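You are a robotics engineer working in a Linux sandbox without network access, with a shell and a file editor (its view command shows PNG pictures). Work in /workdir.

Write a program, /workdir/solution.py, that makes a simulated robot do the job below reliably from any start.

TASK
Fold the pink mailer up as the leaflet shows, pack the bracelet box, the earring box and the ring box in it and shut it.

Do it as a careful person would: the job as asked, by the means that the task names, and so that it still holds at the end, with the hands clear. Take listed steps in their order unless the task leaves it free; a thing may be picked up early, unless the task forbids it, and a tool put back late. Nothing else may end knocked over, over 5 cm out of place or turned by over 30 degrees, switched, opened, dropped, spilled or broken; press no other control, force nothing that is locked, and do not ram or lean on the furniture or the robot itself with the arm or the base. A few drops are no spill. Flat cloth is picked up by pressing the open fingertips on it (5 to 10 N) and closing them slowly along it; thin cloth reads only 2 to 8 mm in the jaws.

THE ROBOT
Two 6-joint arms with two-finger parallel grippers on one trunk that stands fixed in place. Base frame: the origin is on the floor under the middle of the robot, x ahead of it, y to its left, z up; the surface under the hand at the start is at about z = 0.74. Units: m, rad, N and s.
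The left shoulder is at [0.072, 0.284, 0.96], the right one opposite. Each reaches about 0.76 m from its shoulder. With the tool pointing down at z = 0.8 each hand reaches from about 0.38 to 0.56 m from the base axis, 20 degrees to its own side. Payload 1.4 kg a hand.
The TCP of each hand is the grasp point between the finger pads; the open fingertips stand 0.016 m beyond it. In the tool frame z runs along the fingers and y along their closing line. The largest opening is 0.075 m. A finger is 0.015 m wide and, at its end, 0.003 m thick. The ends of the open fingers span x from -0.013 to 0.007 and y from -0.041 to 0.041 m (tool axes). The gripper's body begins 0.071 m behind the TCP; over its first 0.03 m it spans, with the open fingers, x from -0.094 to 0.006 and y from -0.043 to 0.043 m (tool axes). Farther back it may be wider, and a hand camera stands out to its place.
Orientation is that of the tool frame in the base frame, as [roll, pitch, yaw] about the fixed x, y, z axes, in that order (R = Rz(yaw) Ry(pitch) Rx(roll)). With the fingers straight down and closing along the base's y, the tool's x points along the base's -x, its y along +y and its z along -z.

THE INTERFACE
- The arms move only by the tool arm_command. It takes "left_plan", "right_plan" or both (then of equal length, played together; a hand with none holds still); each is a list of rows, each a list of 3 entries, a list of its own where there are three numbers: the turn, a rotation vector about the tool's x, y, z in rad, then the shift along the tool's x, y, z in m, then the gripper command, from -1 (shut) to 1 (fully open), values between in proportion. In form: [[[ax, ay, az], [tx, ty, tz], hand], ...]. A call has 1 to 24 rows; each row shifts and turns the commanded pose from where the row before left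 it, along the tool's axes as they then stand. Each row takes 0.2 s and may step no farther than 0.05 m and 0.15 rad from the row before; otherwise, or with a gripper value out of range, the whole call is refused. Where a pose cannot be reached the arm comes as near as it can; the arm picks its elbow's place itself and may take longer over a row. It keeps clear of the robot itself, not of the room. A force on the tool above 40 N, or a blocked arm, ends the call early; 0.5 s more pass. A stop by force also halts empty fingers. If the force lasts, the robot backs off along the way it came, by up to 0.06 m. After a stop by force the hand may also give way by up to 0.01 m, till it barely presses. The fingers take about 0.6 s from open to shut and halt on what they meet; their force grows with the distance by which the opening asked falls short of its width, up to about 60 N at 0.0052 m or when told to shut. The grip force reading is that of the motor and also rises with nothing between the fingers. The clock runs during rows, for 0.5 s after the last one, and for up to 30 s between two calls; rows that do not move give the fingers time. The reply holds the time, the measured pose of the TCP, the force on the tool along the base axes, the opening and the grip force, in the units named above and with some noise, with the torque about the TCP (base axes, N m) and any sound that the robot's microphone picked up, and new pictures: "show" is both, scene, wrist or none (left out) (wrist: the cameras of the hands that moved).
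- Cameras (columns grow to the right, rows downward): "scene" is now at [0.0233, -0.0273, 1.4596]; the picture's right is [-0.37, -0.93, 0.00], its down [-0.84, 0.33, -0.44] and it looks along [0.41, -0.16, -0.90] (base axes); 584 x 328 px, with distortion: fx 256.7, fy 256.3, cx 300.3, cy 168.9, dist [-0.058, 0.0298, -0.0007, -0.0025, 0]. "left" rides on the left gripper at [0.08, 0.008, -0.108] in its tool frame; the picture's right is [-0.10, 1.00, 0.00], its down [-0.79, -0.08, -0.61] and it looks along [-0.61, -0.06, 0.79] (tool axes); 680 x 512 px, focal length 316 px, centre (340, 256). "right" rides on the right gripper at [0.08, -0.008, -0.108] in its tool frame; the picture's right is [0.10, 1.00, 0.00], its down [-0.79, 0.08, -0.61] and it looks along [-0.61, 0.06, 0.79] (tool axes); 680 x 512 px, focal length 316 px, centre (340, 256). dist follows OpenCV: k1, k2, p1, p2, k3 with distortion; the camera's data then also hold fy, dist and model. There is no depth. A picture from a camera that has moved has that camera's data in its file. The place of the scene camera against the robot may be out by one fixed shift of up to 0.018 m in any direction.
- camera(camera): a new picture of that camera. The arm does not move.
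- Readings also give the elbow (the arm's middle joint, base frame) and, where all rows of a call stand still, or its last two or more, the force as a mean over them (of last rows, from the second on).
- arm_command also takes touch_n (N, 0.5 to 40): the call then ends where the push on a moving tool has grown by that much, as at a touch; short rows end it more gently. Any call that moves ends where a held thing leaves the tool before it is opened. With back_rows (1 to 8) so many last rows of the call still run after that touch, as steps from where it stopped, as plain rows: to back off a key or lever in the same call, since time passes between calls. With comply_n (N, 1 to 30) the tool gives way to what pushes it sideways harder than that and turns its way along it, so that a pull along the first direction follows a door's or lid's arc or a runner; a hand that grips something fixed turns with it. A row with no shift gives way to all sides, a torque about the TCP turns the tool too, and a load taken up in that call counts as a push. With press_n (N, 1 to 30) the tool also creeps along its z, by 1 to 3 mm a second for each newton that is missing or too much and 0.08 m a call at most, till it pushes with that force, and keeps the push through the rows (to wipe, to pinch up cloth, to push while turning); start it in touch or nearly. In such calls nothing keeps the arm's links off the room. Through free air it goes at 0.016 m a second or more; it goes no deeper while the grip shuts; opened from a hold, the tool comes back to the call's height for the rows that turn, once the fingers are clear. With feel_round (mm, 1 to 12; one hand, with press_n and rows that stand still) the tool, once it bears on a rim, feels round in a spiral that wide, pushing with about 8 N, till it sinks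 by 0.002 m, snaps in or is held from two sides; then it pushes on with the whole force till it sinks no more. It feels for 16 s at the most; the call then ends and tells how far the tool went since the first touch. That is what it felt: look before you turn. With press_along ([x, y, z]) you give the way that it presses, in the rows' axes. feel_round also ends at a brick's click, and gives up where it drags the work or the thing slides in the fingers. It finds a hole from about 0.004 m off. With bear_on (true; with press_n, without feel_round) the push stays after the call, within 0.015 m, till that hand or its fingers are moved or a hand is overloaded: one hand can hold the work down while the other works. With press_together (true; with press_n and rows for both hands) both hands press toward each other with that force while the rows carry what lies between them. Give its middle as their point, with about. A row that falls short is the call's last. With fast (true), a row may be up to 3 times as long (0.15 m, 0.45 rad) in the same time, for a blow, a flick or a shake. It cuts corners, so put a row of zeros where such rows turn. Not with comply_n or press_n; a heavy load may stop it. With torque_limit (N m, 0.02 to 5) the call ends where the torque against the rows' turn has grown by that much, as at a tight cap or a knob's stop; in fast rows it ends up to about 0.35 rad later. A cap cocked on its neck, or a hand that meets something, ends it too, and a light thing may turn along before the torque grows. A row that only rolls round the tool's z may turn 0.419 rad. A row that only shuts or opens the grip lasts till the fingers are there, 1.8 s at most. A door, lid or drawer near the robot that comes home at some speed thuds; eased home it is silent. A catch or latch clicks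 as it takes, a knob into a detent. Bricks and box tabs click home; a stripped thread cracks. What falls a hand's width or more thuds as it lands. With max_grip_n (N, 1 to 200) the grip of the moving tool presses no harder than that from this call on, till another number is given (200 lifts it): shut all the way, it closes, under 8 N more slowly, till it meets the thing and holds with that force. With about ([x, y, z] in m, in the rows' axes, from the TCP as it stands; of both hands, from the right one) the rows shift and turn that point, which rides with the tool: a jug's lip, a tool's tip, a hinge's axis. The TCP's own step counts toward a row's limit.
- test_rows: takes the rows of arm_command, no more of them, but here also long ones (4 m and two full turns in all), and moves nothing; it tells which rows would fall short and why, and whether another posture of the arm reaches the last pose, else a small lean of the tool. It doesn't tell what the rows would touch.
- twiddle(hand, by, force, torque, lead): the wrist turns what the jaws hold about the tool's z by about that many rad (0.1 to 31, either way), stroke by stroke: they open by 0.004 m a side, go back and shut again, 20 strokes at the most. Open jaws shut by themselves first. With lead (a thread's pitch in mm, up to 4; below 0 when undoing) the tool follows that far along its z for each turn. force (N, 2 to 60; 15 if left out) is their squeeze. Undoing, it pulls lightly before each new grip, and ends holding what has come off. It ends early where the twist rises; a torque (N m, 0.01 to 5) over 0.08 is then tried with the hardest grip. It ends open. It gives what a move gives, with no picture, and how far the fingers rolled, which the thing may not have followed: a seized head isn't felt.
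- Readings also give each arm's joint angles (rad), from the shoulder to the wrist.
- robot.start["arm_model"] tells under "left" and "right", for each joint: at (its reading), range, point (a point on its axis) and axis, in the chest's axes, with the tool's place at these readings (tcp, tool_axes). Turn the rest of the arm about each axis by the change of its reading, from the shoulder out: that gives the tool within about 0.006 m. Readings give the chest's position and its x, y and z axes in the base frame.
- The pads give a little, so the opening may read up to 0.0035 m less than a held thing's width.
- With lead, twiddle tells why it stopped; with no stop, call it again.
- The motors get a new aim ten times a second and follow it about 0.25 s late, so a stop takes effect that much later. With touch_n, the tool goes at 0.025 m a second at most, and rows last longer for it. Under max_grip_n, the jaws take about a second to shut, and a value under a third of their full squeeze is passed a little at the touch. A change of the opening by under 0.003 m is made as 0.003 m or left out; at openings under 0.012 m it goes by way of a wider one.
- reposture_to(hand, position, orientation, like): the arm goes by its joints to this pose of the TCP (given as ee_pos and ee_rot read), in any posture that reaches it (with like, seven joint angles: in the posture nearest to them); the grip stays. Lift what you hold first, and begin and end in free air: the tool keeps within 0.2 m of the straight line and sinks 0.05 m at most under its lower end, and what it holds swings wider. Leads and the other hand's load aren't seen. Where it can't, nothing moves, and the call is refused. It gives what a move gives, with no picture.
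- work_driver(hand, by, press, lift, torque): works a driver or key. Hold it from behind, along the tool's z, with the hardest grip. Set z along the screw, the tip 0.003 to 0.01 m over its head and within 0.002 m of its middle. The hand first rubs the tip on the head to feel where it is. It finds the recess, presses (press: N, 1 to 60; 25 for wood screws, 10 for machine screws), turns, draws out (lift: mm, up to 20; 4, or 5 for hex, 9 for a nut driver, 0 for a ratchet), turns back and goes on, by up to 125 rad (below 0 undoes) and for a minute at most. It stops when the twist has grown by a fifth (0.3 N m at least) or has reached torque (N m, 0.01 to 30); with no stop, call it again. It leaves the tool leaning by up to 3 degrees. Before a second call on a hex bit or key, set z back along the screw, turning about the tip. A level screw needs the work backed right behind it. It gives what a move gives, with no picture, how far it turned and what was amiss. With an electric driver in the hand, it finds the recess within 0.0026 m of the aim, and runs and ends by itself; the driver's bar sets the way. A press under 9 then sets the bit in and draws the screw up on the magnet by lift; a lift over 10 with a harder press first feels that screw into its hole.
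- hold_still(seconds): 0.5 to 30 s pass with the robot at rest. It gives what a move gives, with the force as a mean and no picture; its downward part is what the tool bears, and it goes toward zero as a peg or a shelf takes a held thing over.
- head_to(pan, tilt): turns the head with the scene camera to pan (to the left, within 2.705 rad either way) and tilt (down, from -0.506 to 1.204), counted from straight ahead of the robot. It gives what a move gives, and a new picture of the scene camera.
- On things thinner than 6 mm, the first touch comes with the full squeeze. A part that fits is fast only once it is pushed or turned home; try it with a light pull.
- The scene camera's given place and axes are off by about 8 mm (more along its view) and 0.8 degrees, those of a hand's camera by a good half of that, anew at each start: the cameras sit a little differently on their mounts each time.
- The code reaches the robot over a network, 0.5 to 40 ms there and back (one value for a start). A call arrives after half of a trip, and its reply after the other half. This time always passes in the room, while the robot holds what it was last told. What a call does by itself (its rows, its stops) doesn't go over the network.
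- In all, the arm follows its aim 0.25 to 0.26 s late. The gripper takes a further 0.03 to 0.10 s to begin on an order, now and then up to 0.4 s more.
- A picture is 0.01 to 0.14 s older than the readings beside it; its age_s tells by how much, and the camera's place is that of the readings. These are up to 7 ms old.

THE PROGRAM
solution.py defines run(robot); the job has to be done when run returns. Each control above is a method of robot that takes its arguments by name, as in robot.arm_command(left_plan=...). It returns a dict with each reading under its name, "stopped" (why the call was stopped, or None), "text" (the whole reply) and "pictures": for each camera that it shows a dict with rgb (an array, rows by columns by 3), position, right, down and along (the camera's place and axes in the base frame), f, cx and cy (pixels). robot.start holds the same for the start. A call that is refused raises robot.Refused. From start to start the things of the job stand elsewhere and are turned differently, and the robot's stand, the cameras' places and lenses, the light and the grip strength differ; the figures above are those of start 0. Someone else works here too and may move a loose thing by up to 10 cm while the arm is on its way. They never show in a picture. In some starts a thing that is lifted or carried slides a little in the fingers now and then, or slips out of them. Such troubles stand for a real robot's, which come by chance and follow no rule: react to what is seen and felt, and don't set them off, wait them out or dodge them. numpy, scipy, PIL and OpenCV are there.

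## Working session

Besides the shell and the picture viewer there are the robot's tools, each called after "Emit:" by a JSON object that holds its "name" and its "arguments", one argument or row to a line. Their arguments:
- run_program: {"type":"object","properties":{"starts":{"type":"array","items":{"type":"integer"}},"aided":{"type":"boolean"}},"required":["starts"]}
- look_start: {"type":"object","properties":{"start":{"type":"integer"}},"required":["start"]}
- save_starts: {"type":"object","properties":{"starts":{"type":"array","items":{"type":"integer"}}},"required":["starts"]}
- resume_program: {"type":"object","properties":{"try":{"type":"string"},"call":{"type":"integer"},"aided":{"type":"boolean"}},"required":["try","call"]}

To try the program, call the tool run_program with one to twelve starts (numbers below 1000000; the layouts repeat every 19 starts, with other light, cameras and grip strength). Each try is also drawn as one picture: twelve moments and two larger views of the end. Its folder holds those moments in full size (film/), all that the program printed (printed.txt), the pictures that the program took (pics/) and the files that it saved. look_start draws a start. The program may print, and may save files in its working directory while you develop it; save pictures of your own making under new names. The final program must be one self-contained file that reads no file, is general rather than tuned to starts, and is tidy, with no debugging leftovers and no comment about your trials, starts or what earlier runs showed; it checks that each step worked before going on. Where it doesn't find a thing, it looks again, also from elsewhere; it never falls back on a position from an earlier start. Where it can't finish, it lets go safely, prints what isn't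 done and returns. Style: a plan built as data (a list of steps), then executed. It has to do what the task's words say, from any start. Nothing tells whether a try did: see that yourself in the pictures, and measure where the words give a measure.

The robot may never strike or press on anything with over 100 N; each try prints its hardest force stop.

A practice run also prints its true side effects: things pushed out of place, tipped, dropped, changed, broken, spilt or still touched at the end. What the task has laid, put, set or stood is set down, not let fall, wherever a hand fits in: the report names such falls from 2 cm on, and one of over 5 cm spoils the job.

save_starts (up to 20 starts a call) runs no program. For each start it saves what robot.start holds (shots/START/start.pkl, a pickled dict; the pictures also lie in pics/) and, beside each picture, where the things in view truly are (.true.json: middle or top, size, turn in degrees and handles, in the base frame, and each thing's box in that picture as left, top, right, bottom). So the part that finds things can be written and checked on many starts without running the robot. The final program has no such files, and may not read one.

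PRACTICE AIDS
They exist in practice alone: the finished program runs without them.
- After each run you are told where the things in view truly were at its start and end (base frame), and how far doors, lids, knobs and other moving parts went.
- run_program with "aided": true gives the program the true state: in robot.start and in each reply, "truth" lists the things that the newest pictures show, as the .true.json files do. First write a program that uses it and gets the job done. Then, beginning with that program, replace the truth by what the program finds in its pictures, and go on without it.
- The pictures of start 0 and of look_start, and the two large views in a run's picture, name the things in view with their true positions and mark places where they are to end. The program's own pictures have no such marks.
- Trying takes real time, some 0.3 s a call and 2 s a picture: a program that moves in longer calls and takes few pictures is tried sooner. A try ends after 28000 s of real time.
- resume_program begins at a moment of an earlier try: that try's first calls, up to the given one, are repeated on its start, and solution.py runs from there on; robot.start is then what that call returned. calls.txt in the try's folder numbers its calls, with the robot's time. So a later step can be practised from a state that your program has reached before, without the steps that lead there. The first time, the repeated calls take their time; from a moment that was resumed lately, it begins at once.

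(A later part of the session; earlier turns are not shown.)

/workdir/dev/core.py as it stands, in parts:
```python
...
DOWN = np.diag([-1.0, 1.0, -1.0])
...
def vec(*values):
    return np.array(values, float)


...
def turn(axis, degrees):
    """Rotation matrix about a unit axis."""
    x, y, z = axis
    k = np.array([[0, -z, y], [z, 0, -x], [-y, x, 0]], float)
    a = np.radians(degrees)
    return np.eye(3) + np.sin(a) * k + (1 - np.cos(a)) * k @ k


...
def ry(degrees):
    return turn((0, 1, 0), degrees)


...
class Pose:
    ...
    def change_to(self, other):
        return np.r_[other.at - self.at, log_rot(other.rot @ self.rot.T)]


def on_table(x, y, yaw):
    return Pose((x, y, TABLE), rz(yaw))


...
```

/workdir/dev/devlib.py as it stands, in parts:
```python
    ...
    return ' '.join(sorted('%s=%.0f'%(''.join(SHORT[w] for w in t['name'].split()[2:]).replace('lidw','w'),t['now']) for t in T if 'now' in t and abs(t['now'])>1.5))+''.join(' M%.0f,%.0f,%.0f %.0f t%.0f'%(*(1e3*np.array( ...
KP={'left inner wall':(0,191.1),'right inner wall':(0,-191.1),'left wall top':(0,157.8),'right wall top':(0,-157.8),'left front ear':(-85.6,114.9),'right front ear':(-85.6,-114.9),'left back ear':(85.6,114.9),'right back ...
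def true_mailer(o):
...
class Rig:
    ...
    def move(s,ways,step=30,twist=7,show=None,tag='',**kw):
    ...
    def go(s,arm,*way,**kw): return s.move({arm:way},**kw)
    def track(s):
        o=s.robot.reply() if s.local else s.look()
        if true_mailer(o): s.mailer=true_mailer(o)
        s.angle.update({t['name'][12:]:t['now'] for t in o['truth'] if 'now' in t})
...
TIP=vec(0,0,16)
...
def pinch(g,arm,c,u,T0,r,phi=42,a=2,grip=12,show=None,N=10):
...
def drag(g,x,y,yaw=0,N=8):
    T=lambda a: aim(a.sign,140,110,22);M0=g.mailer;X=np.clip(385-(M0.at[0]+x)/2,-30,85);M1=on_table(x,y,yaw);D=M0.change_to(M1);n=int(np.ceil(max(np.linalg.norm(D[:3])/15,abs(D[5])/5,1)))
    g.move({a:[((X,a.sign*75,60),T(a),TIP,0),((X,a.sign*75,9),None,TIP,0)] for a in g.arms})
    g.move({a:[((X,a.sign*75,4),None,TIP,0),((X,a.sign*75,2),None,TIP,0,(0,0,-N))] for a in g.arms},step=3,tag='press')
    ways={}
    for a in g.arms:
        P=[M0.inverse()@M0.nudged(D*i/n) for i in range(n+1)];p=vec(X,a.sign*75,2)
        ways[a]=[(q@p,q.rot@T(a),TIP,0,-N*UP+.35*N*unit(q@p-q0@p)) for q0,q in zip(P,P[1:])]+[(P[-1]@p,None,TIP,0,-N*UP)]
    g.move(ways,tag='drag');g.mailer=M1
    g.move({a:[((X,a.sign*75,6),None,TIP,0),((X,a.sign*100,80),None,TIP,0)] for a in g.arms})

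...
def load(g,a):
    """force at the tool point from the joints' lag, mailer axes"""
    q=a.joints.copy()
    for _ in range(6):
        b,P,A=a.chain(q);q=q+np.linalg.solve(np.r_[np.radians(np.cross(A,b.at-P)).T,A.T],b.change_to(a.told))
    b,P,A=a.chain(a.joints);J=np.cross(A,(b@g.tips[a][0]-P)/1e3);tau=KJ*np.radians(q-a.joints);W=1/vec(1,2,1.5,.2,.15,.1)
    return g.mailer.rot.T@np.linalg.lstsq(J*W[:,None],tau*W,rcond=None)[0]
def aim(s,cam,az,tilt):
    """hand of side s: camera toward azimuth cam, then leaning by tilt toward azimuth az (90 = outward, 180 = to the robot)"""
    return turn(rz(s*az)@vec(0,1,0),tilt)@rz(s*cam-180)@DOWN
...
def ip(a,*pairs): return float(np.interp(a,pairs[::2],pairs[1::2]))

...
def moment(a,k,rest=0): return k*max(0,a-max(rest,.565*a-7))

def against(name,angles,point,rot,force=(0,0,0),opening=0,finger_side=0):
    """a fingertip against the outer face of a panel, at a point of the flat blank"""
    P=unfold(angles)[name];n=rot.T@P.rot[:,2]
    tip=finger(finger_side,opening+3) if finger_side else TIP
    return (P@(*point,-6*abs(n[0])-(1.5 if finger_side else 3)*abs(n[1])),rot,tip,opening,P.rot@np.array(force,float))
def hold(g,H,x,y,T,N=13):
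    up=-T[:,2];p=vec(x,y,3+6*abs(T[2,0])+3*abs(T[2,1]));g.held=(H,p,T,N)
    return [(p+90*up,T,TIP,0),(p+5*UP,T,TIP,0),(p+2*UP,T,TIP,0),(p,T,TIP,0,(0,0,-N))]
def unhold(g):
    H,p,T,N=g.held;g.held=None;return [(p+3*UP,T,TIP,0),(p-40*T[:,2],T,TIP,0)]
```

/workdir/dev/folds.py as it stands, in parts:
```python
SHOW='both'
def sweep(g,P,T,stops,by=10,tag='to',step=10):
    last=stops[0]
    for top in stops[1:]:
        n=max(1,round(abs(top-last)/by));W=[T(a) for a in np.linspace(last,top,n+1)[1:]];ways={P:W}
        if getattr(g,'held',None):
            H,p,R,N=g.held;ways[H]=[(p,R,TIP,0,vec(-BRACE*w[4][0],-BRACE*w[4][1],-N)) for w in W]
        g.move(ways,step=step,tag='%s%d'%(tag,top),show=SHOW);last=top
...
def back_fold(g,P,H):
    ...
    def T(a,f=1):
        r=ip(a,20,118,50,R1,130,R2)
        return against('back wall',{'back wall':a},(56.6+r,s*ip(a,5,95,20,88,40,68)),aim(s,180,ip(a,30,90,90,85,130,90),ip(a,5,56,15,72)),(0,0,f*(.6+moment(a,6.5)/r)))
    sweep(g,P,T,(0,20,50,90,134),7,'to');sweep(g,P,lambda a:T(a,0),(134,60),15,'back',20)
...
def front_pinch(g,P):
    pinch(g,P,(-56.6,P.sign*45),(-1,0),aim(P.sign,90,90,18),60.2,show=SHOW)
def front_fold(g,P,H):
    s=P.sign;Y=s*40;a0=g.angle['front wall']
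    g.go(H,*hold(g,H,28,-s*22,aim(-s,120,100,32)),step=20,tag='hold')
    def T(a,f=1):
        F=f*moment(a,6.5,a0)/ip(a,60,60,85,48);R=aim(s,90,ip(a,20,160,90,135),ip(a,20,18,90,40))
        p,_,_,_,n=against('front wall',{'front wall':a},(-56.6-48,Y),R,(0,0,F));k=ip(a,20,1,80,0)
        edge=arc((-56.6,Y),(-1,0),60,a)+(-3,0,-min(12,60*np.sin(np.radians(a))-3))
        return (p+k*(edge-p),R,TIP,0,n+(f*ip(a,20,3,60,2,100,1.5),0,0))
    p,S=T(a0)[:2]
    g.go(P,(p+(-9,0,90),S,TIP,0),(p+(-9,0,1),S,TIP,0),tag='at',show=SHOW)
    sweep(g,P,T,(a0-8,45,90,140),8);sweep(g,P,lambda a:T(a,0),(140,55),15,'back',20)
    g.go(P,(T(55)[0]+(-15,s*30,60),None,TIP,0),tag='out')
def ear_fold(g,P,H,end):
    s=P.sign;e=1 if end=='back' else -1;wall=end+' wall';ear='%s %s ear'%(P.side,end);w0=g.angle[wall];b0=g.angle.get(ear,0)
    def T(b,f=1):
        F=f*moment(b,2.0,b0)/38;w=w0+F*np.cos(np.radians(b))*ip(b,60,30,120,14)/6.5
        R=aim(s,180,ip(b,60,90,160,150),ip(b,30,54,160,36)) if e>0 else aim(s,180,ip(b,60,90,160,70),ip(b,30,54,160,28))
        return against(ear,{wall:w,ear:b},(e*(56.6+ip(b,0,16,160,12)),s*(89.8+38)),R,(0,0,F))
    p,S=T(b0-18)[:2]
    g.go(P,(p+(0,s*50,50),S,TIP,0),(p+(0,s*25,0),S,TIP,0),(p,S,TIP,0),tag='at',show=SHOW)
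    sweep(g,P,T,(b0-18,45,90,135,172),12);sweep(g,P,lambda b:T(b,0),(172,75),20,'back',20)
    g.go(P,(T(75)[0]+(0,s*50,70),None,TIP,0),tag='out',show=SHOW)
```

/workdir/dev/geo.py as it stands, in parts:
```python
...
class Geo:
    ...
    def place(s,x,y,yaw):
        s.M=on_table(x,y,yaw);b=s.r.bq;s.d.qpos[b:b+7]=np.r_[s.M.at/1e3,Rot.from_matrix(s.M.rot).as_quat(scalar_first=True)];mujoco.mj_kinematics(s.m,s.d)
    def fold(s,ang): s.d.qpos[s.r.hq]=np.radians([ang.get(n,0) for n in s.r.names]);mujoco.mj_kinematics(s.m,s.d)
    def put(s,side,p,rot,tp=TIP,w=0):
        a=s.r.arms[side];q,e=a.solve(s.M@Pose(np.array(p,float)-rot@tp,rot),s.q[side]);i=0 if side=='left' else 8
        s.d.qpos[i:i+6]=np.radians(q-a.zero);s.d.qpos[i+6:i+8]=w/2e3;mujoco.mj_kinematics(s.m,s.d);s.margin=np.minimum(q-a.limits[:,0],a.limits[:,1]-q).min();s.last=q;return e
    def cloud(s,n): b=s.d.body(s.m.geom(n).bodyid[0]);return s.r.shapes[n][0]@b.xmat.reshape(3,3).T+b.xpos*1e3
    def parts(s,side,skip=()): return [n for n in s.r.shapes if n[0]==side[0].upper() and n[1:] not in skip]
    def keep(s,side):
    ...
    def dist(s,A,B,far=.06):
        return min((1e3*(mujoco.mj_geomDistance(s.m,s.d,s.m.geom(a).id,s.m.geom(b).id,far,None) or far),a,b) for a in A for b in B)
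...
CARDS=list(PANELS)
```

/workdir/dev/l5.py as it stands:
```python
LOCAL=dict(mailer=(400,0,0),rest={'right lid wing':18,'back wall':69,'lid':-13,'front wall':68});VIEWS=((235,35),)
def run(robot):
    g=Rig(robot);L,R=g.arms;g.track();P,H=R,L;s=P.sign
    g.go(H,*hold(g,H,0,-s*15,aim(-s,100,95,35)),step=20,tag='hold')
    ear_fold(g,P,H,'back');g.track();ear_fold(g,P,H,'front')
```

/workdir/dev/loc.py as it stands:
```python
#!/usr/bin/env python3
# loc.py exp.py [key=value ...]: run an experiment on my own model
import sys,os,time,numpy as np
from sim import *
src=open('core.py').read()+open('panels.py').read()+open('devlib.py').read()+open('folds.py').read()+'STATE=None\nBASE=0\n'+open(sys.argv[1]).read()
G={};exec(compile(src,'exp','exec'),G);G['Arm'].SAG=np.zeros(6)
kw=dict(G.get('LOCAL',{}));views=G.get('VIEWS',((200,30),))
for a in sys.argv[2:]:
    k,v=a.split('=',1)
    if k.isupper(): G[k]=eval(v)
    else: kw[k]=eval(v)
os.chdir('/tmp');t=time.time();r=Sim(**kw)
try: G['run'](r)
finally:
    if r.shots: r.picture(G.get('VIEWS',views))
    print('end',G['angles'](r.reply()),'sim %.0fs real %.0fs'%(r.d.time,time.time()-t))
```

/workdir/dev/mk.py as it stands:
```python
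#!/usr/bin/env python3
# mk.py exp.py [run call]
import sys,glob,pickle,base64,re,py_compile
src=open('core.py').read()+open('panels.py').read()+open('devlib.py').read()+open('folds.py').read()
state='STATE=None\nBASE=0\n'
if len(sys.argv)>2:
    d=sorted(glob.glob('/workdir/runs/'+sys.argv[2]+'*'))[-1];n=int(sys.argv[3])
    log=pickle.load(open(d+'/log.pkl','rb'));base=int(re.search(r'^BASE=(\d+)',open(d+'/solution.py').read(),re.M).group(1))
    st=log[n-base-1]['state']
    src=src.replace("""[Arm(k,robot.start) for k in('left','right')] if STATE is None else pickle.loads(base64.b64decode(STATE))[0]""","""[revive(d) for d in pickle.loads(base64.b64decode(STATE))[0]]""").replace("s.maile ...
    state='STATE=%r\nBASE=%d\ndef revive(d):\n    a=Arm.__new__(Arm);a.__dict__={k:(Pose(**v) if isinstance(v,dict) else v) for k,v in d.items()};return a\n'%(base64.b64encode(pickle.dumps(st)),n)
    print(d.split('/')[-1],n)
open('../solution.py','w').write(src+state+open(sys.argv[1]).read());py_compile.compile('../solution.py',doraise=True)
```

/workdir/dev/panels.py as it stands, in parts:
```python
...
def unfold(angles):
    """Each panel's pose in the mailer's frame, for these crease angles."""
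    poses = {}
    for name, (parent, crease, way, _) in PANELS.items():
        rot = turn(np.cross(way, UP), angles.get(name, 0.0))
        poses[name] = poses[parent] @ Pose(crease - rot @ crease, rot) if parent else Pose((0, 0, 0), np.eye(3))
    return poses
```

```bash
cd /workdir/dev; python3 - <<'E'
s=open('folds.py').read()
a=s.index('def ear_fold')
s=s[:a]+'''def ear_fold(g,P,H,end,top=163):
    s=P.sign;e=1 if end=='back' else -1;wall=end+' wall';ear='%s %s ear'%(P.side,end);w0=g.angle[wall];b0=g.angle.get(ear,0)
    def T(b,f=1):
        r=ip(b,0,40,60,42);F=f*moment(b,2.0,b0)/r;w=w0+F*np.cos(np.radians(b))*ip(b,60,30,120,14)/6.5
        R=aim(s,ip(b,70,180,160,115),ip(b,60,90,160,140),ip(b,30,54,100,30,160,20)) if e>0 else aim(s,180,ip(b,60,90,160,70),ip(b,30,54,160,28))
        return against(ear,{wall:w,ear:b},(e*(56.6+ip(b,0,16,160,12)),s*(89.8+r)),R,(0,0,F))
    p,S=T(b0-25)[:2]
    g.go(P,(p+(0,s*50,50),S,TIP,0),(p+(0,s*25,2),S,TIP,0),(p+(0,0,2),S,TIP,0),tag='at',show=SHOW)
    sweep(g,P,T,(b0-25,45,90,135,top),12);sweep(g,P,lambda b:T(b,0),(top,65),20,'back',20)
    g.go(P,(T(65)[0]+(0,s*50,70),None,TIP,0),tag='out',show=SHOW)
'''
open('folds.py','w').write(s)
E
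./loc.py l5.py | cut -c1-220 | sed 's/ w-0//g; s/Rw=18 //; s/Lp0~base:[0-9]*//; s/ l([^)]*) e([^)]*) F([^)]*)//; s/M400,-*0,740 -*0 t0//'
```

```text
2 hold b=67 f=68 lid=-15   
3 at r(84,-122,9) e(0,1,0) F(5,-1,-2) b=67 f=68 lid=-15   
4 to45 r(41,-123,24) e(2,1,1) F(6,-1,-2) Rbe=44 b=72 f=68 lid=-14    Rp0~rbe:1 Rp1~rbe:1
5 to90 r(30,-100,33) e(7,-6,2) F(4,-5,1) Rbe=80 Rw=80 b=69 f=68 lid=-14    Rbody~rlw:5 Rp0~rbe:2
6 to135 r(52,-79,34) e(19,-14,5) F(-2,-10,4) Rbe=116 Rw=120 b=69 f=68 lid=-16 M406,5,740 4 t0   Rbody~rlw:6 Rp0~rbe:3 Rp1~rbe:3 Rp2~rlw:4
7 to163 r(83,-71,40) e(35,-20,19) F(-4,-17,14) Rbe=119 Rw=65 b=47 f=68 lid=-15 M405,9,740 6 t0  Lbody~Rbody:17 Lbody~Rbody!:22  Rm2~rlw:4 Rp0~rbe:4 Rp1~rbe:6 Rp2~rlw:3
8 back65 r(30,-114,29) e(0,-1,0) F(-4,0,1) Rbe=65 Rw=65 b=56 f=68 lid=-15 M405,9,740 6 t0  Lbody~Rbody:15 Lbody~Rbody!:16  Rbody~rlw:1 Rp0~rbe:2 Rp1~rbe:4
9 out r(29,-164,97) e(1,-1,-1) F(0,0,-1) Rbe=65 Rw=65 b=56 f=68 lid=-15 M405,9,740 6 t0  
10 at r(-84,-131,7) e(0,-8,-2) F(2,-8,0) Rbe=65 Rfe=-2 Rw=65 b=57 f=68 lid=-15 M406,10,740 6 t0   Rp1~rfe:6
11 to45 r(-39,-123,23) e(-1,1,0) F(-1,-1,-2) Rbe=65 Rfe=45 Rw=65 b=56 f=72 lid=-15 M406,10,740 6 t0   Rp0~rfe:1 Rp1~rfe:5
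12 to90 r(-26,-93,30) e(-3,0,0) F(-5,-2,1) Rbe=65 Rfe=89 Rw=65 b=56 f=69 lid=-15 M406,10,740 6 t0   Rp0~rfe:2
13 to135 r(-36,-70,31) e(-4,-6,3) F(-3,-6,6) Rbe=78 Rfe=128 Rw=65 b=59 f=61 lid=-15 M406,10,740 6 t0   Rm2~rbe:8 Rp0~rfe:4
14 to163 r(-50,-57,24) e(-3,-6,3) F(5,-4,6) Rbe=97 Rfe=160 Rw=65 b=71 f=58 lid=-14 M406,10,740 6 t0   Rm2~rbe:10 Rp0~rfe:4
15 back65 r(-29,-114,27) e(0,-1,-1) F(3,-1,-2) Rbe=65 Rfe=84 Rw=65 b=56 f=68 lid=-15 M406,11,740 6 t0   Rm2~rbe:9 Rp0~rfe:4
16 out r(-27,-163,96) e(0,0,0) F(0,0,-1) Rbe=65 Rfe=84 Rw=65 b=56 f=68 lid=-15 M406,11,740 6 t0  
end Rbe=65 Rfe=84 Rw=65 b=56 f=68 lid=-15 M406,11,740 6 t0 sim 31s real 9s
```

```bash
cd /workdir/dev; cat >> geo.py <<'E'
import itertools
def scores(G,side,A,fn,grid,target=(),other=True,skip=(),cap=25):
    """clearance for each (cam,az,tilt); fn(R)->(point,rot,tool point,opening)"""
    G.fold(A);s=1 if side=='left' else -1;out={};K=side[0].upper();O=G.parts('right' if s>0 else 'left',('upper',)) if other else []
    cards=[c for c in CARDS if c not in skip and (c in target or G.cloud(c)[:,2].max()>748)]
    for k in grid:
        w=fn(aim(s,*k))
        if G.put(side,*w[:4])>1: continue
        sc=[(G.margin*3,'joint'),(G.keep(side)+10,'keep'),(min(G.cloud(n)[:,2].min() for n in G.parts(side,('p0','m0','p1','m1')))-743,'floor'),(2.5*(min(G.cloud(K+n)[:,2].min() for n in('p1','m1'))-743),'floor1')]
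        if min(sc)[0]>0:
            d=G.dist(G.parts(side,('p0','m0','p1','m1','upper')),cards,.03);sc.append((d[0],d[1]+'~'+d[2]))
            if d[0]>0:
                rest=[c for c in cards if c not in target]
                if rest: d=G.dist([K+n for n in('p0','m0','p1','m1')],rest,.03);sc.append((d[0]*1.5,d[1]+'~'+d[2]))
                if target:
                    for n,u in(('p',1),('m',-1)):
                        v=G.cloud(K+n+'1')
                    d=G.dist([K+'p1',K+'m1'],target,.03);sc.append((d[0]*6+6,'face'))
                if O: d=G.dist(G.parts(side,('upper',)),O,.05);sc.append((d[0]-5,d[1]+'~'+d[2]))
        v=min(sc);out[k]=(min(cap,v[0]),v[1])
    return out
def best_path(side,S,cost=.12,top=1):
    s=1 if side=='left' else -1;S=[{k:v for k,v in x.items() if v[0]>max(u[0] for u in x.values())-18} for x in S]
    Q=[Rot.from_matrix([aim(s,*k) for k in x]).as_quat() for x in S];pen=lambda x:np.array([12*np.exp(-v[0]/7) for v in x.values()])
    C=pen(S[0]);back=[]
    for i in range(1,len(S)):
        D=np.degrees(2*np.arccos(np.clip(abs(Q[i-1]@Q[i].T),0,1)));T=C[:,None]+cost*D*(1+D/40)/2;back.append(T.argmin(0));C=T.min(0)+pen(S[i])
    j=C.argmin();path=[j]
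    for b in back[::-1]: path.insert(0,b[path[0]])
    for x,j in zip(S,path): k=list(x)[j];print('  ',k,round(x[k][0]),x[k][1],'| best %.0f'%max(u[0] for u in x.values()))
E
cat > g3.py <<'E'
from geo import *
import sys
G=Geo();G.place(400,0,0);e=int(sys.argv[1]);end='back' if e>0 else 'front';ear='right %s ear'%end
G.put('left',(0,45,6),aim(1,100,95,27))
grid=list(itertools.product(range(90,271,30),range(30,181,30),(15,28,40,54)));S=[]
for b in(-10,40,85,125,160):
    A={'back wall':ip(b,0,69,40,72,160,60),'lid':-14,'front wall':ip(b,0,69,40,72,160,60),'right lid wing':18,ear:b}
    if e<0 and len(sys.argv)>2: A['right back ear']=84
    if e>0 and len(sys.argv)>2: A['right front ear']=84
    S.append(scores(G,'right',A,lambda R:against(ear,A,(e*(56.6+ip(b,0,20,90,18,160,12)),-131),R),grid,[ear],skip=[end+' wall']))
print(sys.argv[1:]);best_path('right',S)
E
(python3 g3.py 1 > /tmp/1; python3 g3.py 1 x >>/tmp/1) & python3 g3.py -1 >/tmp/2;python3 g3.py -1 x >>/tmp/2; wait; cat /tmp/1 /tmp/2
```

```text
['1']
   (270, 150, 40) 17 floor | best 24
   (240, 90, 40) 15 floor | best 23
   (240, 120, 40) 24 Rp2~right back ear | best 25
   (240, 120, 40) 25 Rbody~right lid wing | best 25
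   (240, 120, 40) 10 Rbody~right lid wing | best 19
['1', 'x']
   (270, 150, 40) 17 floor | best 17
   (240, 90, 40) 15 floor | best 23
   (240, 120, 40) 24 Rp2~right back ear | best 25
   (240, 120, 40) 22 Rm2~right front ear | best 23
   (240, 120, 40) 10 Rbody~right lid wing | best 19
['-1']
   (270, 30, 40) 17 floor | best 19
   (270, 90, 40) 12 face | best 24
   (270, 90, 40) 25 Rp2~right front ear | best 25
   (270, 90, 40) 25 floor | best 25
   (270, 90, 40) 14 joint | best 25
['-1', 'x']
   (270, 30, 40) 17 floor | best 17
   (270, 90, 40) 12 face | best 24
   (270, 90, 40) 25 Rp2~right front ear | best 25
   (270, 90, 40) 25 floor | best 25
   (270, 90, 40) 14 joint | best 24
```

```bash
cd /workdir/dev; python3 - <<'E'
s=open('folds.py').read()
s=s.replace("R=aim(s,ip(b,70,180,160,115),ip(b,60,90,160,140),ip(b,30,54,100,30,160,20)) if e>0 else aim(s,180,ip(b,60,90,160,70),ip(b,30,54,160,28))","R=aim(s,ip(b,0,255,60,240),ip(b,0,105,100,120,160,130),40) if e>0 else aim(s,265,ip(b,0,60,80,85),40)")
s=s.replace("e*(56.6+ip(b,0,16,160,12))","e*(56.6+ip(b,0,24,60,18,160,12))").replace("r=ip(b,0,40,60,42)","r=ip(b,0,42,60,41)")
open('folds.py','w').write(s)
E
sed -i 's/hold(g,H,0,-s\*15,aim(-s,100,95,35))/hold(g,H,0,-s*45,aim(-s,100,95,27))/' l5.py
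cat > flt <<'E'
#!/bin/bash
sed -E 's/ w-?0//g; s/[LR][pm]0~base:[0-9]*//g; s/ M[0-9,-]* -?[0-9]* t0/&/; s/  +/ /g' | cut -c1-${1:-230}
E
chmod +x flt
./loc.py l5.py | ./flt | sed 's/Rw=18 //; s/ l([^)]*) e([^)]*) F([^)]*)//; s/M400,-*0,740 -*0 t0//'
```

```text
2 hold b=67 f=68 lid=-15  
3 at r(88,-127,17) e(2,-1,0) F(3,-1,-1) Rbe=2 b=67 f=68 lid=-14  Rm1~rbe:17
4 to45 r(43,-123,30) e(2,1,2) F(5,-1,-1) Rbe=44 b=74 f=68 lid=-14  Rm0~rbe:2 Rm1~rbe:2
5 to90 r(30,-97,34) e(5,-1,2) F(4,-3,-2) Rbe=88 b=74 f=68 lid=-14  Rm0~rbe:2 Rm1~rbe:0 Rp0~rbe:3
6 to135 r(45,-67,33) e(9,-4,5) F(-3,-5,5) Rbe=140 b=68 f=68 lid=-14  Rp0~rbe:4
7 to163 r(67,-63,26) e(19,-11,6) F(-3,-6,6) Rbe=153 b=32 f=68 lid=-15 M400,1,740 0 t0 Rm0~rbe:2 Rp0~rbe:6
8 back65 r(33,-114,32) e(1,-1,1) F(-3,0,2) Rbe=84 b=41 f=68 lid=-15 M400,1,740 0 t0 Rm0~rbe:1 Rp0~rbe:5
9 out r(31,-164,99) e(0,0,-1) F(1,0,-1) Rbe=84 b=41 f=68 lid=-15 M400,1,740 0 t0 
10 at r(-90,-134,15) e(-4,-8,-2) F(1,-6,0) Rbe=84 Rfe=-5 b=41 f=68 lid=-15 M400,3,740 -1 t0 Rp1~rfe:9
11 to45 r(-40,-124,27) e(0,0,0) F(3,-2,-2) Rbe=84 Rfe=44 b=41 f=73 lid=-15 M400,3,740 -1 t0 Rp0~rfe:1 Rp1~rfe:5
12 to90 r(-25,-96,32) e(0,0,0) F(3,-3,-2) Rbe=84 Rfe=87 b=41 f=71 lid=-15 M401,3,740 -0 t0 Rp0~rfe:2
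13 to135 r(-36,-64,29) e(-2,0,1) F(5,-3,0) Rbe=84 Rfe=136 b=41 f=69 lid=-15 M401,3,740 -0 t0 Rm0~rfe:4 Rp0~rfe:2
14 to163 r(-52,-53,22) e(-3,-1,2) F(5,-4,4) Rbe=84 Rfe=164 b=41 f=64 lid=-15 M401,3,740 -1 t0 Rm0~rfe:5
15 back65 r(-32,-114,31) e(0,0,0) F(-3,1,2) Rbe=84 Rfe=86 b=41 f=68 lid=-15 M401,3,740 -1 t0 Rm0~rfe:3
16 out r(-30,-164,99) e(0,0,0) F(0,0,-1) Rbe=84 Rfe=86 b=41 f=68 lid=-15 M401,3,740 -1 t0 
end Rbe=84 Rfe=86 b=41 f=68 lid=-15 M401,3,740 -1 t0 sim 28s real 8s
```

```bash
cd /workdir/dev; cat >> folds.py <<'E'
def side_pinch(g,P):
    s=P.sign;pinch(g,P,(0,s*161),(0,s),aim(s,180,180,PT),57.8,show=SHOW)
PT=10
def side_path(g,P):
    s=P.sign;n=P.side;i0=g.angle.get(n+' inner wall',15)
    def T(a):
        """a: direction of the inner wall, 0 flat, 270 home"""
        o=ip(a,i0,0,60,30,105,60,150,88,170,90);t=ip(a,i0,0,60,7,105,15,150,27,190,48,270,90);A={n+' outer wall':o,n+' wall top':t,n+' inner wall':a-o-t}
        lean=ip(a,30,54,100,45,150,25,200,22,250,6,270,0);R=turn((1,0,0),-s*lean)@ry(-ip(a,30,0,150,22))@DOWN
        rho=ip(a,30,50,100,44,180,42,270,40);F=ip(a,i0,0,60,1.5,170,2,230,1,270,0)
        p=against(n+' inner wall',A,(-6,s*(161+rho)),R,(0,0,F),0,-s)
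        w=min(ip(a,70,0,140,64),max(0,(96.3-abs(p[0][1]))/np.cos(np.radians(lean))-3) if a>150 else 99)
        return against(n+' inner wall',A,(-6,s*(161+rho)),R,(0,0,F),w,-s)
    return T,i0
def side_raise(g,P,H):
    s=P.sign;T,i0=side_path(g,P)
    g.go(H,*hold(g,H,-5,-s*35,aim(-s,100,95,27),10),step=20,tag='hold')
    S=T(i0)[1];p=vec(-6,s*224,5)
    g.go(P,(p+(0,s*10,60),S,TIP,0),(p,S,TIP,0),(p-(0,s*14,0),S,TIP,0,(0,-s,0)),step=15,tag='at',show=SHOW)
    sweep(g,P,T,(i0+5,60,105,150,195),10)
def side_close(g,P):
    T,_=side_path(g,P);sweep(g,P,T,(195,230,262),6,step=5)
    p=T(268);g.go(P,(p[0]+(0,P.sign*5,0),p[1],TIP,0),None,None,None,max_grip_n=25,tag='squeeze',show=SHOW)
    g.go(P,(None,None,TIP,30),None,None,(p[0]-90*p[1][:,2]+(0,P.sign*5,0),None,TIP,30),max_grip_n=200,tag='off',show=SHOW)
E
cat > l6.py <<'E'
LOCAL=dict(mailer=(400,0,0),rest={'right lid wing':18,'back wall':69,'lid':-13,'front wall':68,'right inner wall':15,'right front ear':82,'left front ear':82,'right back ear':75,'left back ear':75});VIEWS=((180,15),)
def run(robot):
    g=Rig(robot);L,R=g.arms;g.track();P,H=R,L;s=P.sign
    side_raise(g,P,H);side_close(g,P)
E
./loc.py l6.py | ./flt | sed 's/Rw=18 //; s/ l([^)]*) e([^)]*) F([^)]*)//; s/M400,-*0,740 -*0 t0//; s/Lbe=75 Lfe=82 //'
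```

```text
2 hold Rbe=75 Rfe=82 Ri=15 b=67 f=68 lid=-15  
4 at r(-6,-209,5) e(0,1,0) F(4,-3,-2) Rbe=75 Rfe=82 Ri=16 b=67 f=68 lid=-15  Rp1~riw:1
5 to60 r(-4,-177,78) e(2,1,2) F(4,-3,-1) Rbe=75 Rfe=82 Ri=27 Ro=25 Rt=14 b=67 f=68 lid=-15  Rp0~riw:1
6 to105 r(-5,-117,105) e(1,0,1) F(4,-2,-1) w32 Rbe=75 Rfe=82 Ri=32 Ro=52 Rt=27 b=67 f=68 lid=-15  Rp0~riw:1
7 to150 r(-5,-61,92) e(1,-3,-2) F(0,-3,1) w64 Rbe=83 Rfe=83 Ri=37 Ro=76 Rt=42 b=65 f=68 lid=-15  Rp0~riw:2 rbe~row:1
8 to195 r(-2,-29,86) e(4,17,26) F(-10,-6,27) w50 Rbe=123 Rfe=124 Ri=22 Ro=109 Rt=26 b=59 f=60 lid=-15 M401,1,740 0 t0 Rm0~row:28 Rm0~rwt:26 Rp0~riw:3 rbe~row:29 rbe~rwt:4 rfe~row
9 to230 r(2,-59,44) e(8,-1,8) F(-5,-5,11) w37 Rbe=89 Rfe=89 Ri=82 Ro=88 Rt=53 b=62 f=66 lid=-15 M401,1,740 0 t0 Rm0~row:25 Rp0~riw:8 rbe~riw:25 rbe~row:27 rbe~rwt:12 rfe~riw:11 r
10 to262 r(2,-76,36) e(8,2,12) F(-6,-6,17) w19 Rbe=89 Rfe=89 Ri=115 Ro=89 Rt=47 b=62 f=66 lid=-15 M401,1,740 0 t0 Rm0~row:34 Rp0~riw:33 rbe~riw:139 rbe~row:4 rbe~rwt:189 rfe~riw:
11 squeeze r(2,-84,35) e(8,3,12) F(-6,-5,16) w20 Rbe=89 Rfe=89 Ri=114 Ro=89 Rt=46 b=62 f=65 lid=-15 M401,1,740 0 t0 Rm0~row:26 Rm1~row:8 Rp0~riw:30 rbe~riw:131 rbe~row:3 rbe~rwt:181 rfe~riw:129 rfe~row:9 rfe~rw
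12 off r(-39,-88,106) e(1,0,0) F(1,0,-1) w30 Rbe=75 Rfe=82 Ri=58 Ro=55 Rt=24 b=67 f=68 lid=-15 M390,-4,740 -7 t0 Rm0~row:10 Rp0~riw:19 rbe~riw:57 rbe~row:1 rbe~rwt:107 rfe~riw:57 rfe~row:5 rfe~rwt:93
end Rbe=75 Rfe=82 Ri=58 Ro=55 Rt=24 b=67 f=68 lid=-15 M390,-4,740 -7 t0 sim 26s real 5s
```

```bash
cd /workdir/dev; cat >> folds.py <<'E'
def ear_press(g,H):
    s=H.sign;R=aim(s,270,90,40);w0=[g.angle[e+' wall'] for e in('front','back')]
    def T(k,lift=0,N=0):
        A={e+' wall':w+k*(90-w) for e,w in zip(('front','back'),w0)};A.update({'%s %s ear'%(H.side,e):90 for e in('front','back')});U=unfold(A)
        f,b=(U['%s %s ear'%(H.side,e)]@(x*104.5,s*131.5,1.5) for e,x in(('front',-1),('back',1)))
        return (vec((f[0]+b[0])/2,s*78,(f[2]+b[2])/2+4+lift),R,TIP,min(75,b[0]-f[0]-5),(0,0,-N))
    g.go(H,T(0,70),T(0,8),tag='over',show=SHOW)
    g.go(H,T(0,0,4),*[T(k,0,4+8*k) for k in np.linspace(0,1,5)],None,step=4,tag='press',show=SHOW);g.pressed=T
def ear_release(g,H):
    T=g.pressed;g.go(H,T(1,2),T(.8,20),T(.8,80),tag='rel',show=SHOW)
E
python3 - <<'E'
s=open('/workdir/dev/folds.py').read()
s=s.replace("w=min(ip(a,70,0,140,64),max(0,(96.3-abs(p[0][1]))/np.cos(np.radians(lean))-3) if a>150 else 99)","w=min(ip(a,70,0,140,75),max(0,(96.3+ip(a,170,16,200,0)-abs(p[0][1]))/np.cos(np.radians(lean))-3) if a>150 else 99)")
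s=s.replace("sweep(g,P,T,(i0+5,60,105,150,195),10)","sweep(g,P,T,(i0+5,60,105,150,180,200),8)").replace("sweep(g,P,T,(195,230,262)","sweep(g,P,T,(200,230,262)")
open('/workdir/dev/folds.py','w').write(s)
E
sed -i 's/side_raise(g,P,H);side_close(g,P)/side_raise(g,P,H);g.go(H,*unhold(g));g.track();ear_press(g,H);side_close(g,P);ear_release(g,H)/' l6.py
./loc.py l6.py | ./flt 260| sed 's/Rw=18 //; s/M400,-*0,740 -*0 t0//; s/Lbe=75 Lfe=82 //' | tail -n +5
```

```text
7 to150 r(-5,-61,91) e(1,-3,-2) F(1,-2,0) w75 l(-6,37,6) e(-1,2,0) F(0,1,11) Rbe=82 Rfe=83 Ri=37 Ro=75 Rt=43 b=65 f=68 lid=-15  Rp0~riw:2 rbe~row:0
8 to180 r(-5,-52,70) e(1,-5,-1) F(-3,-4,4) w62 l(-6,37,6) e(-1,2,0) F(0,1,11) Rbe=83 Rfe=84 Ri=47 Ro=77 Rt=56 b=65 f=68 lid=-15  Rp0~riw:2 rbe~row:1
9 to200 r(-5,-52,61) e(1,-5,5) F(-6,-7,15) w50 l(-6,37,6) e(-1,2,0) F(0,0,11) Rbe=86 Rfe=95 Ri=66 Ro=83 Rt=45 b=65 f=68 lid=-15  Rm0~row:20 Rp0~riw:9 rbe~row:1 rfe~riw:20
10 l(-5,52,42) e(1,-1,0) F(2,-2,-1) Rbe=86 Rfe=91 Ri=64 Ro=83 Rt=48 b=66 f=68 lid=-15 M402,3,740 0 t0 Rm0~row:8 Rp0~riw:7 rbe~row:0 rfe~riw:17
12 over l(1,77,74) e(-1,-1,1) F(-1,-1,1) w69 Rbe=86 Rfe=86 Ri=60 Ro=83 Rt=52 b=66 f=69 lid=-15 M402,4,740 0 t0 Rm0~row:4 Rp0~riw:6 rbe~riw:4 rbe~row:2 rfe~riw:13 rfe~row:1
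13 press l(-4,84,48) e(-4,6,-5) F(-2,2,15) w24 Lbe=71 Lfe=83 Rbe=88 Rfe=86 Ri=60 Ro=83 Rt=53 b=85 f=68 lid=-14 M402,4,740 0 t0 Lm1~lbe:13 Lp0~lfe:5 Rm0~row:3 Rp0~riw:4 rbe~riw:8 rbe~row:2 rfe~riw:6 rfe~row:1
14 to230 r(-3,-59,41) e(3,-1,5) F(-5,-4,10) w37 Lbe=70 Lfe=83 Rbe=89 Rfe=88 Ri=82 Ro=88 Rt=55 b=85 f=68 lid=-14 M402,4,740 0 t0 Lm1~lbe:12 Lp0~lfe:5 Rm0~row:12 Rp0~riw:7 rbe~row:1 rfe~riw:20 rfe~row:7 rfe~rwt:21
15 to262 r(-3,-77,33) e(3,1,9) F(-6,-5,14) w17 Lbe=70 Lfe=82 Rbe=89 Rfe=89 Ri=115 Ro=89 Rt=50 b=86 f=69 lid=-14 M402,4,740 0 t0 Lm1~lbe:13 Lp0~lfe:5 Rm0~row:22 Rp0~riw:21 rbe~riw:4 rbe~row:1 rfe~riw:172 rfe~row:9 rfe~rwt:241
16 squeeze r(-2,-88,32) e(4,-1,9) F(-5,-5,13) w14 Lbe=68 Lfe=81 Rbe=89 Rfe=90 Ri=119 Ro=90 Rt=52 b=86 f=69 lid=-14 M403,3,740 0 t0 Lm1~lbe:13 Lp0~lfe:5 Rm0~row:26 Rm1~row:11 Rp0~riw:25 rbe~riw:17 rbe~row:3 rfe~riw:192 rfe~row:7 rfe~rwt:304
17 off r(-39,-82,105) e(1,6,-1) F(2,2,-3) w31 Lbe=49 Lfe=82 Lo=22 Rbe=89 Rfe=89 Ri=95 Ro=88 Rt=49 b=74 f=70 lid=-14 M371,-18,779 -4 t24 Lm1~lbe:13 Lp0~lfe:7 Rm0~row:15 Rp0~riw:15 lbe~low:10 rbe~riw:1 rbe~row:1 rfe~riw:122 rfe~row:7 rfe~rwt:269
18 rel l(0,77,137) e(0,-1,0) F(1,-1,-1) w33 Lbe=61 Lfe=82 Li=2 Lo=17 Lt=3 Rbe=89 Rfe=89 Ri=92 Ro=88 Rt=50 b=73 f=70 lid=-14 M370,-22,780 -5 t21 Lm1~lbe:3 Rm0~row:4 Rp0~riw:6 lbe~low:3 rbe~riw:1 rbe~row:1 rfe~riw:15 rfe~row:4 rfe~rwt:10
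end Lbe=61 Lfe=82 Li=2 Lo=17 Lt=3 Rbe=89 Rfe=89 Ri=92 Ro=88 Rt=50 b=73 f=70 lid=-14 M370,-22,780 -5 t21 sim 39s real 9s
```

```bash
cd /workdir/dev; python3 - <<'E'
s=open('/workdir/dev/folds.py').read()
s=s.replace("sweep(g,P,T,(i0+5,60,105,150,180,200),8)","sweep(g,P,T,(i0+5,60,105,150,174),8)").replace("sweep(g,P,T,(200,230,262)","sweep(g,P,T,(174,200,230,262)")
open('/workdir/dev/folds.py','w').write(s)
E
./loc.py l6.py | ./flt 260| sed 's/Rw=18 //; s/M400,-*0,740 -*0 t0//; s/Lbe=75 Lfe=82 //' | tail -n +6
```

```text
8 to174 r(-5,-52,75) e(1,-5,-1) F(-3,-4,4) w65 l(-6,37,6) e(-1,2,0) F(0,1,11) Rbe=83 Rfe=84 Ri=44 Ro=77 Rt=53 b=65 f=68 lid=-15  Rp0~riw:2 rbe~row:0
9 l(-5,52,42) e(1,-1,0) F(2,-2,-1) Rbe=81 Rfe=82 Ri=47 Ro=72 Rt=55 b=66 f=68 lid=-15 M400,7,740 -1 t0 Rp0~riw:2 rbe~row:0
11 over l(0,77,74) e(-1,-1,1) F(-1,-1,1) w69 Rbe=80 Rfe=82 Ri=47 Ro=70 Rt=55 b=66 f=68 lid=-15 M400,7,740 -1 t0 Rp0~riw:2
12 press l(-1,81,51) e(-1,3,-2) F(-1,1,15) w25 Lbe=75 Lfe=81 Rbe=84 Rfe=87 Ri=48 Ro=70 Rt=55 b=80 f=87 lid=-14 M400,7,740 -1 t0 Lm1~lbe:7 Lp0~lfe:7 Rp0~riw:2 rbe~row:1
13 to200 r(-5,-53,56) e(1,-6,-1) F(-3,-4,6) w50 Lbe=75 Lfe=81 Rbe=87 Rfe=88 Ri=56 Ro=80 Rt=62 b=80 f=87 lid=-14 M400,7,740 -1 t0 Lm1~lbe:7 Lp0~lfe:7 Rm0~row:8 Rp0~riw:4 rbe~riw:4 rbe~row:1
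14 to230 r(-4,-59,39) e(2,-2,3) F(-4,-4,6) w37 Lbe=75 Lfe=80 Rbe=89 Rfe=89 Ri=66 Ro=87 Rt=73 b=81 f=86 lid=-14 M400,7,740 -1 t0 Lm1~lbe:7 Lp0~lfe:7 Rm0~row:8 Rp0~riw:5 rbe~riw:7 rbe~row:3
15 to262 r(-4,-78,28) e(2,0,5) F(-4,-4,8) w16 Lbe=74 Lfe=79 Rbe=89 Rfe=89 Ri=83 Ro=89 Rt=87 b=81 f=86 lid=-14 M400,7,740 -1 t0 Lm1~lbe:7 Lp0~lfe:6 Rm0~row:9 Rp0~riw:7 rbe~riw:5 rbe~row:4 rbe~rwt:3 rfe~riw:1 rfe~row:0
16 squeeze r(-4,-90,27) e(2,-3,5) F(-4,-4,8) w9 Lbe=74 Lfe=78 Rbe=89 Rfe=89 Ri=90 Ro=90 Rt=90 b=81 f=86 lid=-14 M400,7,740 -1 t0 Lm1~lbe:7 Lp0~lfe:8 Rm0~row:24 Rm1~row:4 Rm2~row:3 Rp0~riw:10 Rp1~riw:23 Rp2~riw:12 rbe~riw:7 rbe~row:3 rbe~rwt:9 rfe~riw:9 r
17 off r(-40,-88,106) e(0,0,-1) F(1,0,-1) w30 Lbe=73 Lfe=77 Rbe=89 Rfe=89 Ri=90 Ro=90 Rt=90 b=82 f=86 lid=-14 M400,7,740 -1 t0 Lm1~lbe:7 Lp0~lfe:7 rbe~row:1 rbe~rwt:3
18 rel l(1,78,137) e(1,0,0) F(1,0,-1) w33 Rbe=89 Rfe=89 Ri=90 Ro=90 Rt=90 b=81 f=81 lid=-14 M400,7,740 -0 t0 Lm1~lbe:6 Lp0~lfe:6 rbe~row:1 rbe~rwt:3 rfe~row:0 rfe~rwt:4
end Rbe=89 Rfe=89 Ri=90 Ro=90 Rt=90 b=81 f=81 lid=-14 M400,7,740 -0 t0 sim 39s real 8s
```

```bash
cd /workdir/dev; cat >> folds.py <<'E'
def ready(g,*arms,show=None):
    g.move({a:[((-10,a.sign*200,130),None,TIP,None),((-10,a.sign*215,150),aim(a.sign,180,90,25),TIP,None)] for a in arms},step=40,show=show)
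def shift(g,x,y,yaw):
    for _ in range(3):
        g.track();d=g.mailer.change_to(on_table(x,y,yaw))
        if np.hypot(*d[:2])<8 and abs(d[5])<3.5: return
        drag(g,x,y,yaw,10)
    g.track()
E
python3 - <<'E'
s=open('/workdir/dev/devlib.py').read()
s=s.replace("T=lambda a: aim(a.sign,140,110,22);M0=g.mailer;X=np.clip(385-(M0.at[0]+x)/2,-30,85)","up=g.angle.get('back wall',0)>20;T=lambda a: aim(a.sign,100,100,28) if up else aim(a.sign,140,110,22);M0=g.mailer;X=0 if up else np.clip(385-(M0.at[0]+x)/2,-30,85)")
s=s.replace("((X,a.sign*75,4),None,TIP,0),((X,a.sign*75,2),None,TIP,0,(0,0,-N))","((X,a.sign*75,6),None,TIP,0),((X,a.sign*75,5),None,TIP,0,(0,0,-N))").replace("p=vec(X,a.sign*75,2)","p=vec(X,a.sign*75,5)").replace("((X,a.sign*75,9),None,TIP,0)","((X,a.sign*75,12),None,TIP,0)").replace("((X,a.sign*75,6),None,TIP,0),((X,a.sign*100,80)","((X,a.sign*75,9),None,TIP,0),((X,a.sign*100,80)")
open('/workdir/dev/devlib.py','w').write(s)
E
cat > e16.py <<'E'
LOCAL=dict(mailer=(337,9,-10),rest={'right lid wing':18,'back wall':69,'lid':-13});VIEWS=((235,35),)
def run(robot):
    g=Rig(robot);L,R=g.arms;g.track();g.quiet=True
    ready(g,L,R);shift(g,400,0,0);ready(g,L,R);g.track()
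    front_pinch(g,R);ready(g,R,show='both');g.track();g.quiet=False
    front_fold(g,R,L);g.go(L,*unhold(g));g.quiet=True;ready(g,L,R,show='both');g.track()
    for P,H in((R,L),(L,R)):
        g.go(H,*hold(g,H,0,H.sign*45,aim(H.sign,100,95,27)),step=20,tag='hold')
        for end,top in(('back',148),('front',160)):
            ear_fold(g,P,H,end,top);ready(g,P,show='both');g.track()
        g.go(H,*unhold(g));ready(g,H,show='both')
    g.track()
E
./loc.py e16.py | ./flt 200; ./mk.py e16.py 028 41
```

```text
17 hold l(26,24,6) e(-2,2,0) F(-3,2,15) Rw=18 b=67 f=17 lid=-15 M394,1,740 -3 t0 Rm0~fw:17 Rp0~fw:16 Rp0~table:11
18 at r(-127,-40,9) e(-1,0,0) F(-1,-1,1) Rw=18 b=67 f=17 lid=-15 M394,2,740 -3 t0 
19 to45 r(-102,-39,33) e(-3,1,1) F(-7,2,1) l(27,24,6) e(-1,2,0) F(3,1,15) Rw=18 b=67 f=43 lid=-15 M394,1,740 -3 t0 Rm0~fw:8
20 to90 r(-57,-43,51) e(5,-3,1) F(-5,3,-3) l(29,23,7) e(1,1,0) F(6,1,14) Rw=18 b=67 f=87 lid=-15 M398,-1,740 0 t0 Rm0~fw:7
21 to140 r(-19,-41,39) e(4,-1,3) F(-9,-2,10) l(28,23,6) e(0,1,0) F(6,0,14) Rw=18 b=67 f=133 lid=-15 M400,-1,740 1 t0 Rm0~fw:9
22 back55 r(-91,-40,39) e(0,0,0) F(-1,-3,2) l(28,23,6) e(0,1,0) F(0,0,14) Rw=18 b=67 f=68 lid=-15 M400,-1,740 1 t0 Rm0~fw:9
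23 out r(-106,-68,98) e(0,2,0) F(1,4,-1) Rw=18 b=67 f=68 lid=-15 M400,-1,740 1 t0 
24 l(26,42,40) e(1,0,0) F(3,-1,-1) Rw=18 b=67 f=68 lid=-15 M400,-1,740 1 t0 
end Lbe=78 Lfe=86 Rbe=78 Rfe=86 Rw=18 b=67 f=68 lid=-15 M402,-1,740 1 t0 sim 130s real 28s
028_start13 41
```

Emit:
{"name": "resume_program", "arguments": {
  "try": "028_start13",
  "call": 41,
  "aided": true
}}

```text
start 13: the program crashed; ended at 151 s after 27 calls; force stops 1, the hardest at 40 N; side effects: none; picture: runs/029_start13/film.png
truly, at the start (base frame, m): pink mailer middle [0.421, 0.005, 0.741], turned -97.0 degrees; bracelet box middle [0.419, -0.299, 0.749], turned 132.0 degrees; pink mailer inside top [0.425, 0.005, 0.743], turned -97.0 degrees; earring box middle [0.318, -0.262, 0.749], turned -94.0 degrees; ring box middle [0.395, 0.36, 0.75], turned -80.0 degrees; pink mailer left front ear middle [0.35, 0.129, 0.741], turned to -0.0 degrees (shut 90.0, open 0.0); pink mailer right wall top middle [0.403, -0.152, 0.741], turned to 0.0 degrees (shut 90.0, open 0.0); pink mailer right inner wall middle [0.399, -0.185, 0.741], turned to 0.0 degrees (shut 90.0, open 0.0); pink mailer right outer wall middle [0.407, -0.118, 0.741], turned to -0.0 degrees (shut 90.0, open 0.0); pink mailer right front ear middle [0.323, -0.099, 0.741], turned to -0.0 degrees (shut 90.0, open 0.0); pink mailer front wall middle [0.335, 0.015, 0.741], turned to 0.0 degrees (shut 90.0, open 0.0); pink mailer left outer wall middle [0.436, 0.128, 0.741], turned to -0.0 degrees (shut 90.0, open 0.0); pink mailer left wall top middle [0.44, 0.162, 0.741], turned to 0.0 degrees (shut 90.0, open 0.0); pink mailer right back ear middle [0.493, -0.119, 0.741], turned to 0.0 degrees (shut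 90.0, open 0.0); pink mailer left inner wall middle [0.444, 0.195, 0.741], turned to 0.0 degrees (shut 90.0, open 0.0); pink mailer left back ear middle [0.52, 0.109, 0.741], turned to 0.0 degrees (shut 90.0, open 0.0)
truly, at the end (base frame, m): pink mailer middle [0.383, 0.004, 0.741], turned -86.0 degrees; bracelet box middle [0.419, -0.299, 0.749], turned 132.0 degrees; pink mailer inside top [0.387, 0.004, 0.743], turned -86.0 degrees; earring box middle [0.318, -0.262, 0.749], turned -94.0 degrees; ring box middle [0.395, 0.36, 0.75], turned -80.0 degrees; pink mailer right inner wall middle [0.395, -0.187, 0.742], turned to -0.0 degrees (shut 90.0, open 0.0); pink mailer right wall top middle [0.393, -0.153, 0.742], turned to -0.0 degrees (shut 90.0, open 0.0); pink mailer left inner wall middle [0.371, 0.195, 0.742], turned to -0.0 degrees (shut 90.0, open 0.0); pink mailer left wall top middle [0.373, 0.162, 0.742], turned to 0.0 degrees (shut 90.0, open 0.0); pink mailer left lid wing middle [0.511, 0.117, 0.827], turned to 0.1 degrees (shut 90.0, open 0.0); pink mailer right outer wall middle [0.39, -0.12, 0.742], turned to 0.1 degrees (shut 90.0, open 0.0); pink mailer left back ear middle [0.45, 0.123, 0.765], turned to -1.3 degrees (shut 90.0, open 0.0); pink mailer right back ear middle [0.464, -0.106, 0.765], turned to -1.3 degrees (shut 90.0, open 0.0); pink mailer right lid wing middle [0.519, -0.091, 0.833], turned to 19.0 degrees (shut 90.0, open 0.0); pink mailer left outer wall middle [0.375, 0.128, 0.742], turned to 0.0 degrees (shut 90.0, open 0.0); pink mailer right front ear middle [0.304, -0.116, 0.742], turned to 0.1 degrees (shut 90.0, open 0.0)
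truly, parts that move: pink mailer left front ear turns from 90 (shut) to 0 (open) degrees: -0 at the start, -0 to 0.2 on the way, 0.2 at the end; pink mailer right wall top turns from 90 (shut) to 0 (open) degrees: 0 at the start, 0 to 0 on the way, -0 at the end; pink mailer right inner wall turns from 90 (shut) to 0 (open) degrees: 0 at the start, 0 to 0 on the way, -0 at the end; pink mailer right outer wall turns from 90 (shut) to 0 (open) degrees: -0 at the start, -0 to 0.1 on the way, 0.1 at the end; pink mailer right front ear turns from 90 (shut) to 0 (open) degrees: -0 at the start, -0 to 0.1 on the way, 0.1 at the end; pink mailer front wall turns from 90 (shut) to 0 (open) degrees: 0 at the start, 0 to 2.1 on the way, 0 at the end; pink mailer left outer wall turns from 90 (shut) to 0 (open) degrees: -0 at the start, -0 to 0.2 on the way, 0 at the end; pink mailer left wall top turns from 90 (shut) to 0 (open) degrees: 0 at the start, 0 to 0 on the way, 0 at the end
42 look Rw=19 M337,9,741 -10 t0
44 look Rw=19 M337,9,741 -10 t0
49 look Rw=19 b=54 lid=-13 M379,7,742 3 t0
54 look Rw=19 b=54 lid=-13 M383,6,741 4 t0
59 look Rw=19 b=54 lid=-13 M386,4,742 4 t0
61 look Rw=19 M386,4,742 4 t0
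68 look Rw=19 M383,4,741 4 t0
Traceback (most recent call last):
  File "solution.py", line 604, in run
    front_fold(g,R,L);g.go(L,*unhold(g));g.quiet=True;ready(g,L,R,show='both');g.track()
    ~~~~~~~~~~^^^^^^^
  File "solution.py", line 532, in front_fold
    s=P.sign;Y=s*40;a0=g.angle['front wall']
                       ~~~~~~~^^^^^^^^^^^^^^
KeyError: 'front wall'
```

```bash
cd /workdir/dev; grep -v look ../runs/029_start13/printed.txt | head -8 | cut -c1-300; python3 - <<'E'
import pickle,numpy as np
L=pickle.load(open('/workdir/runs/029_start13/log.pkl','rb'))
for i,o in enumerate(L):
    if i>16 and 'left_ee_pos' in o: print(i+42,o['time_s'],np.round(1e3*np.array(o['right_ee_pos']),1),o['right_wrist_force'],o['right_width'],o['stopped'],[t['name'][12:] for t in o.get('truth',[]) if 'wall' in t['name'] and ('front' in t['name'] or 'back' in t['name'])],len(o.get('truth',[])))
E
ls ../runs/029_start13/pics | grep right.png | tail -4
```

```text
Traceback (most recent call last):
  File "solution.py", line 604, in run
    front_fold(g,R,L);g.go(L,*unhold(g));g.quiet=True;ready(g,L,R,show='both');g.track()
    ~~~~~~~~~~^^^^^^^
60 128.6 [ 390.1 -219.5  905.7] [-6.0, 1.1, -1.8] 0.0 None [] 16
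62 132.4 [292.1 -46.9 770.2] [0.2, -1.8, 1.8] 0.069 None ['front wall', 'back wall'] 16
63 134.0 [286.8 -50.8 760.2] [1.0, 0.7, 14.1] 0.069 None ['front wall', 'back wall'] 16
64 140.3 [290.  -50.  759.9] [-0.1, 0.2, 12.7] 0.0477 None ['front wall', 'back wall'] 16
65 143.4 [317.4 -49.9 763.3] [-5.3, -2.6, 2.3] 0.0099 None ['front wall', 'back wall'] 16
66 146.5 [295.3 -67.4 819.1] [2.5, 1.3, -0.6] 0.0747 None ['front wall', 'back wall'] 16
67 150.7 [ 389.7 -220.3  905.2] [-5.3, 0.5, -0.8] 0.0747 None [] 16
086_right.png
088_right.png
090_right.png
```

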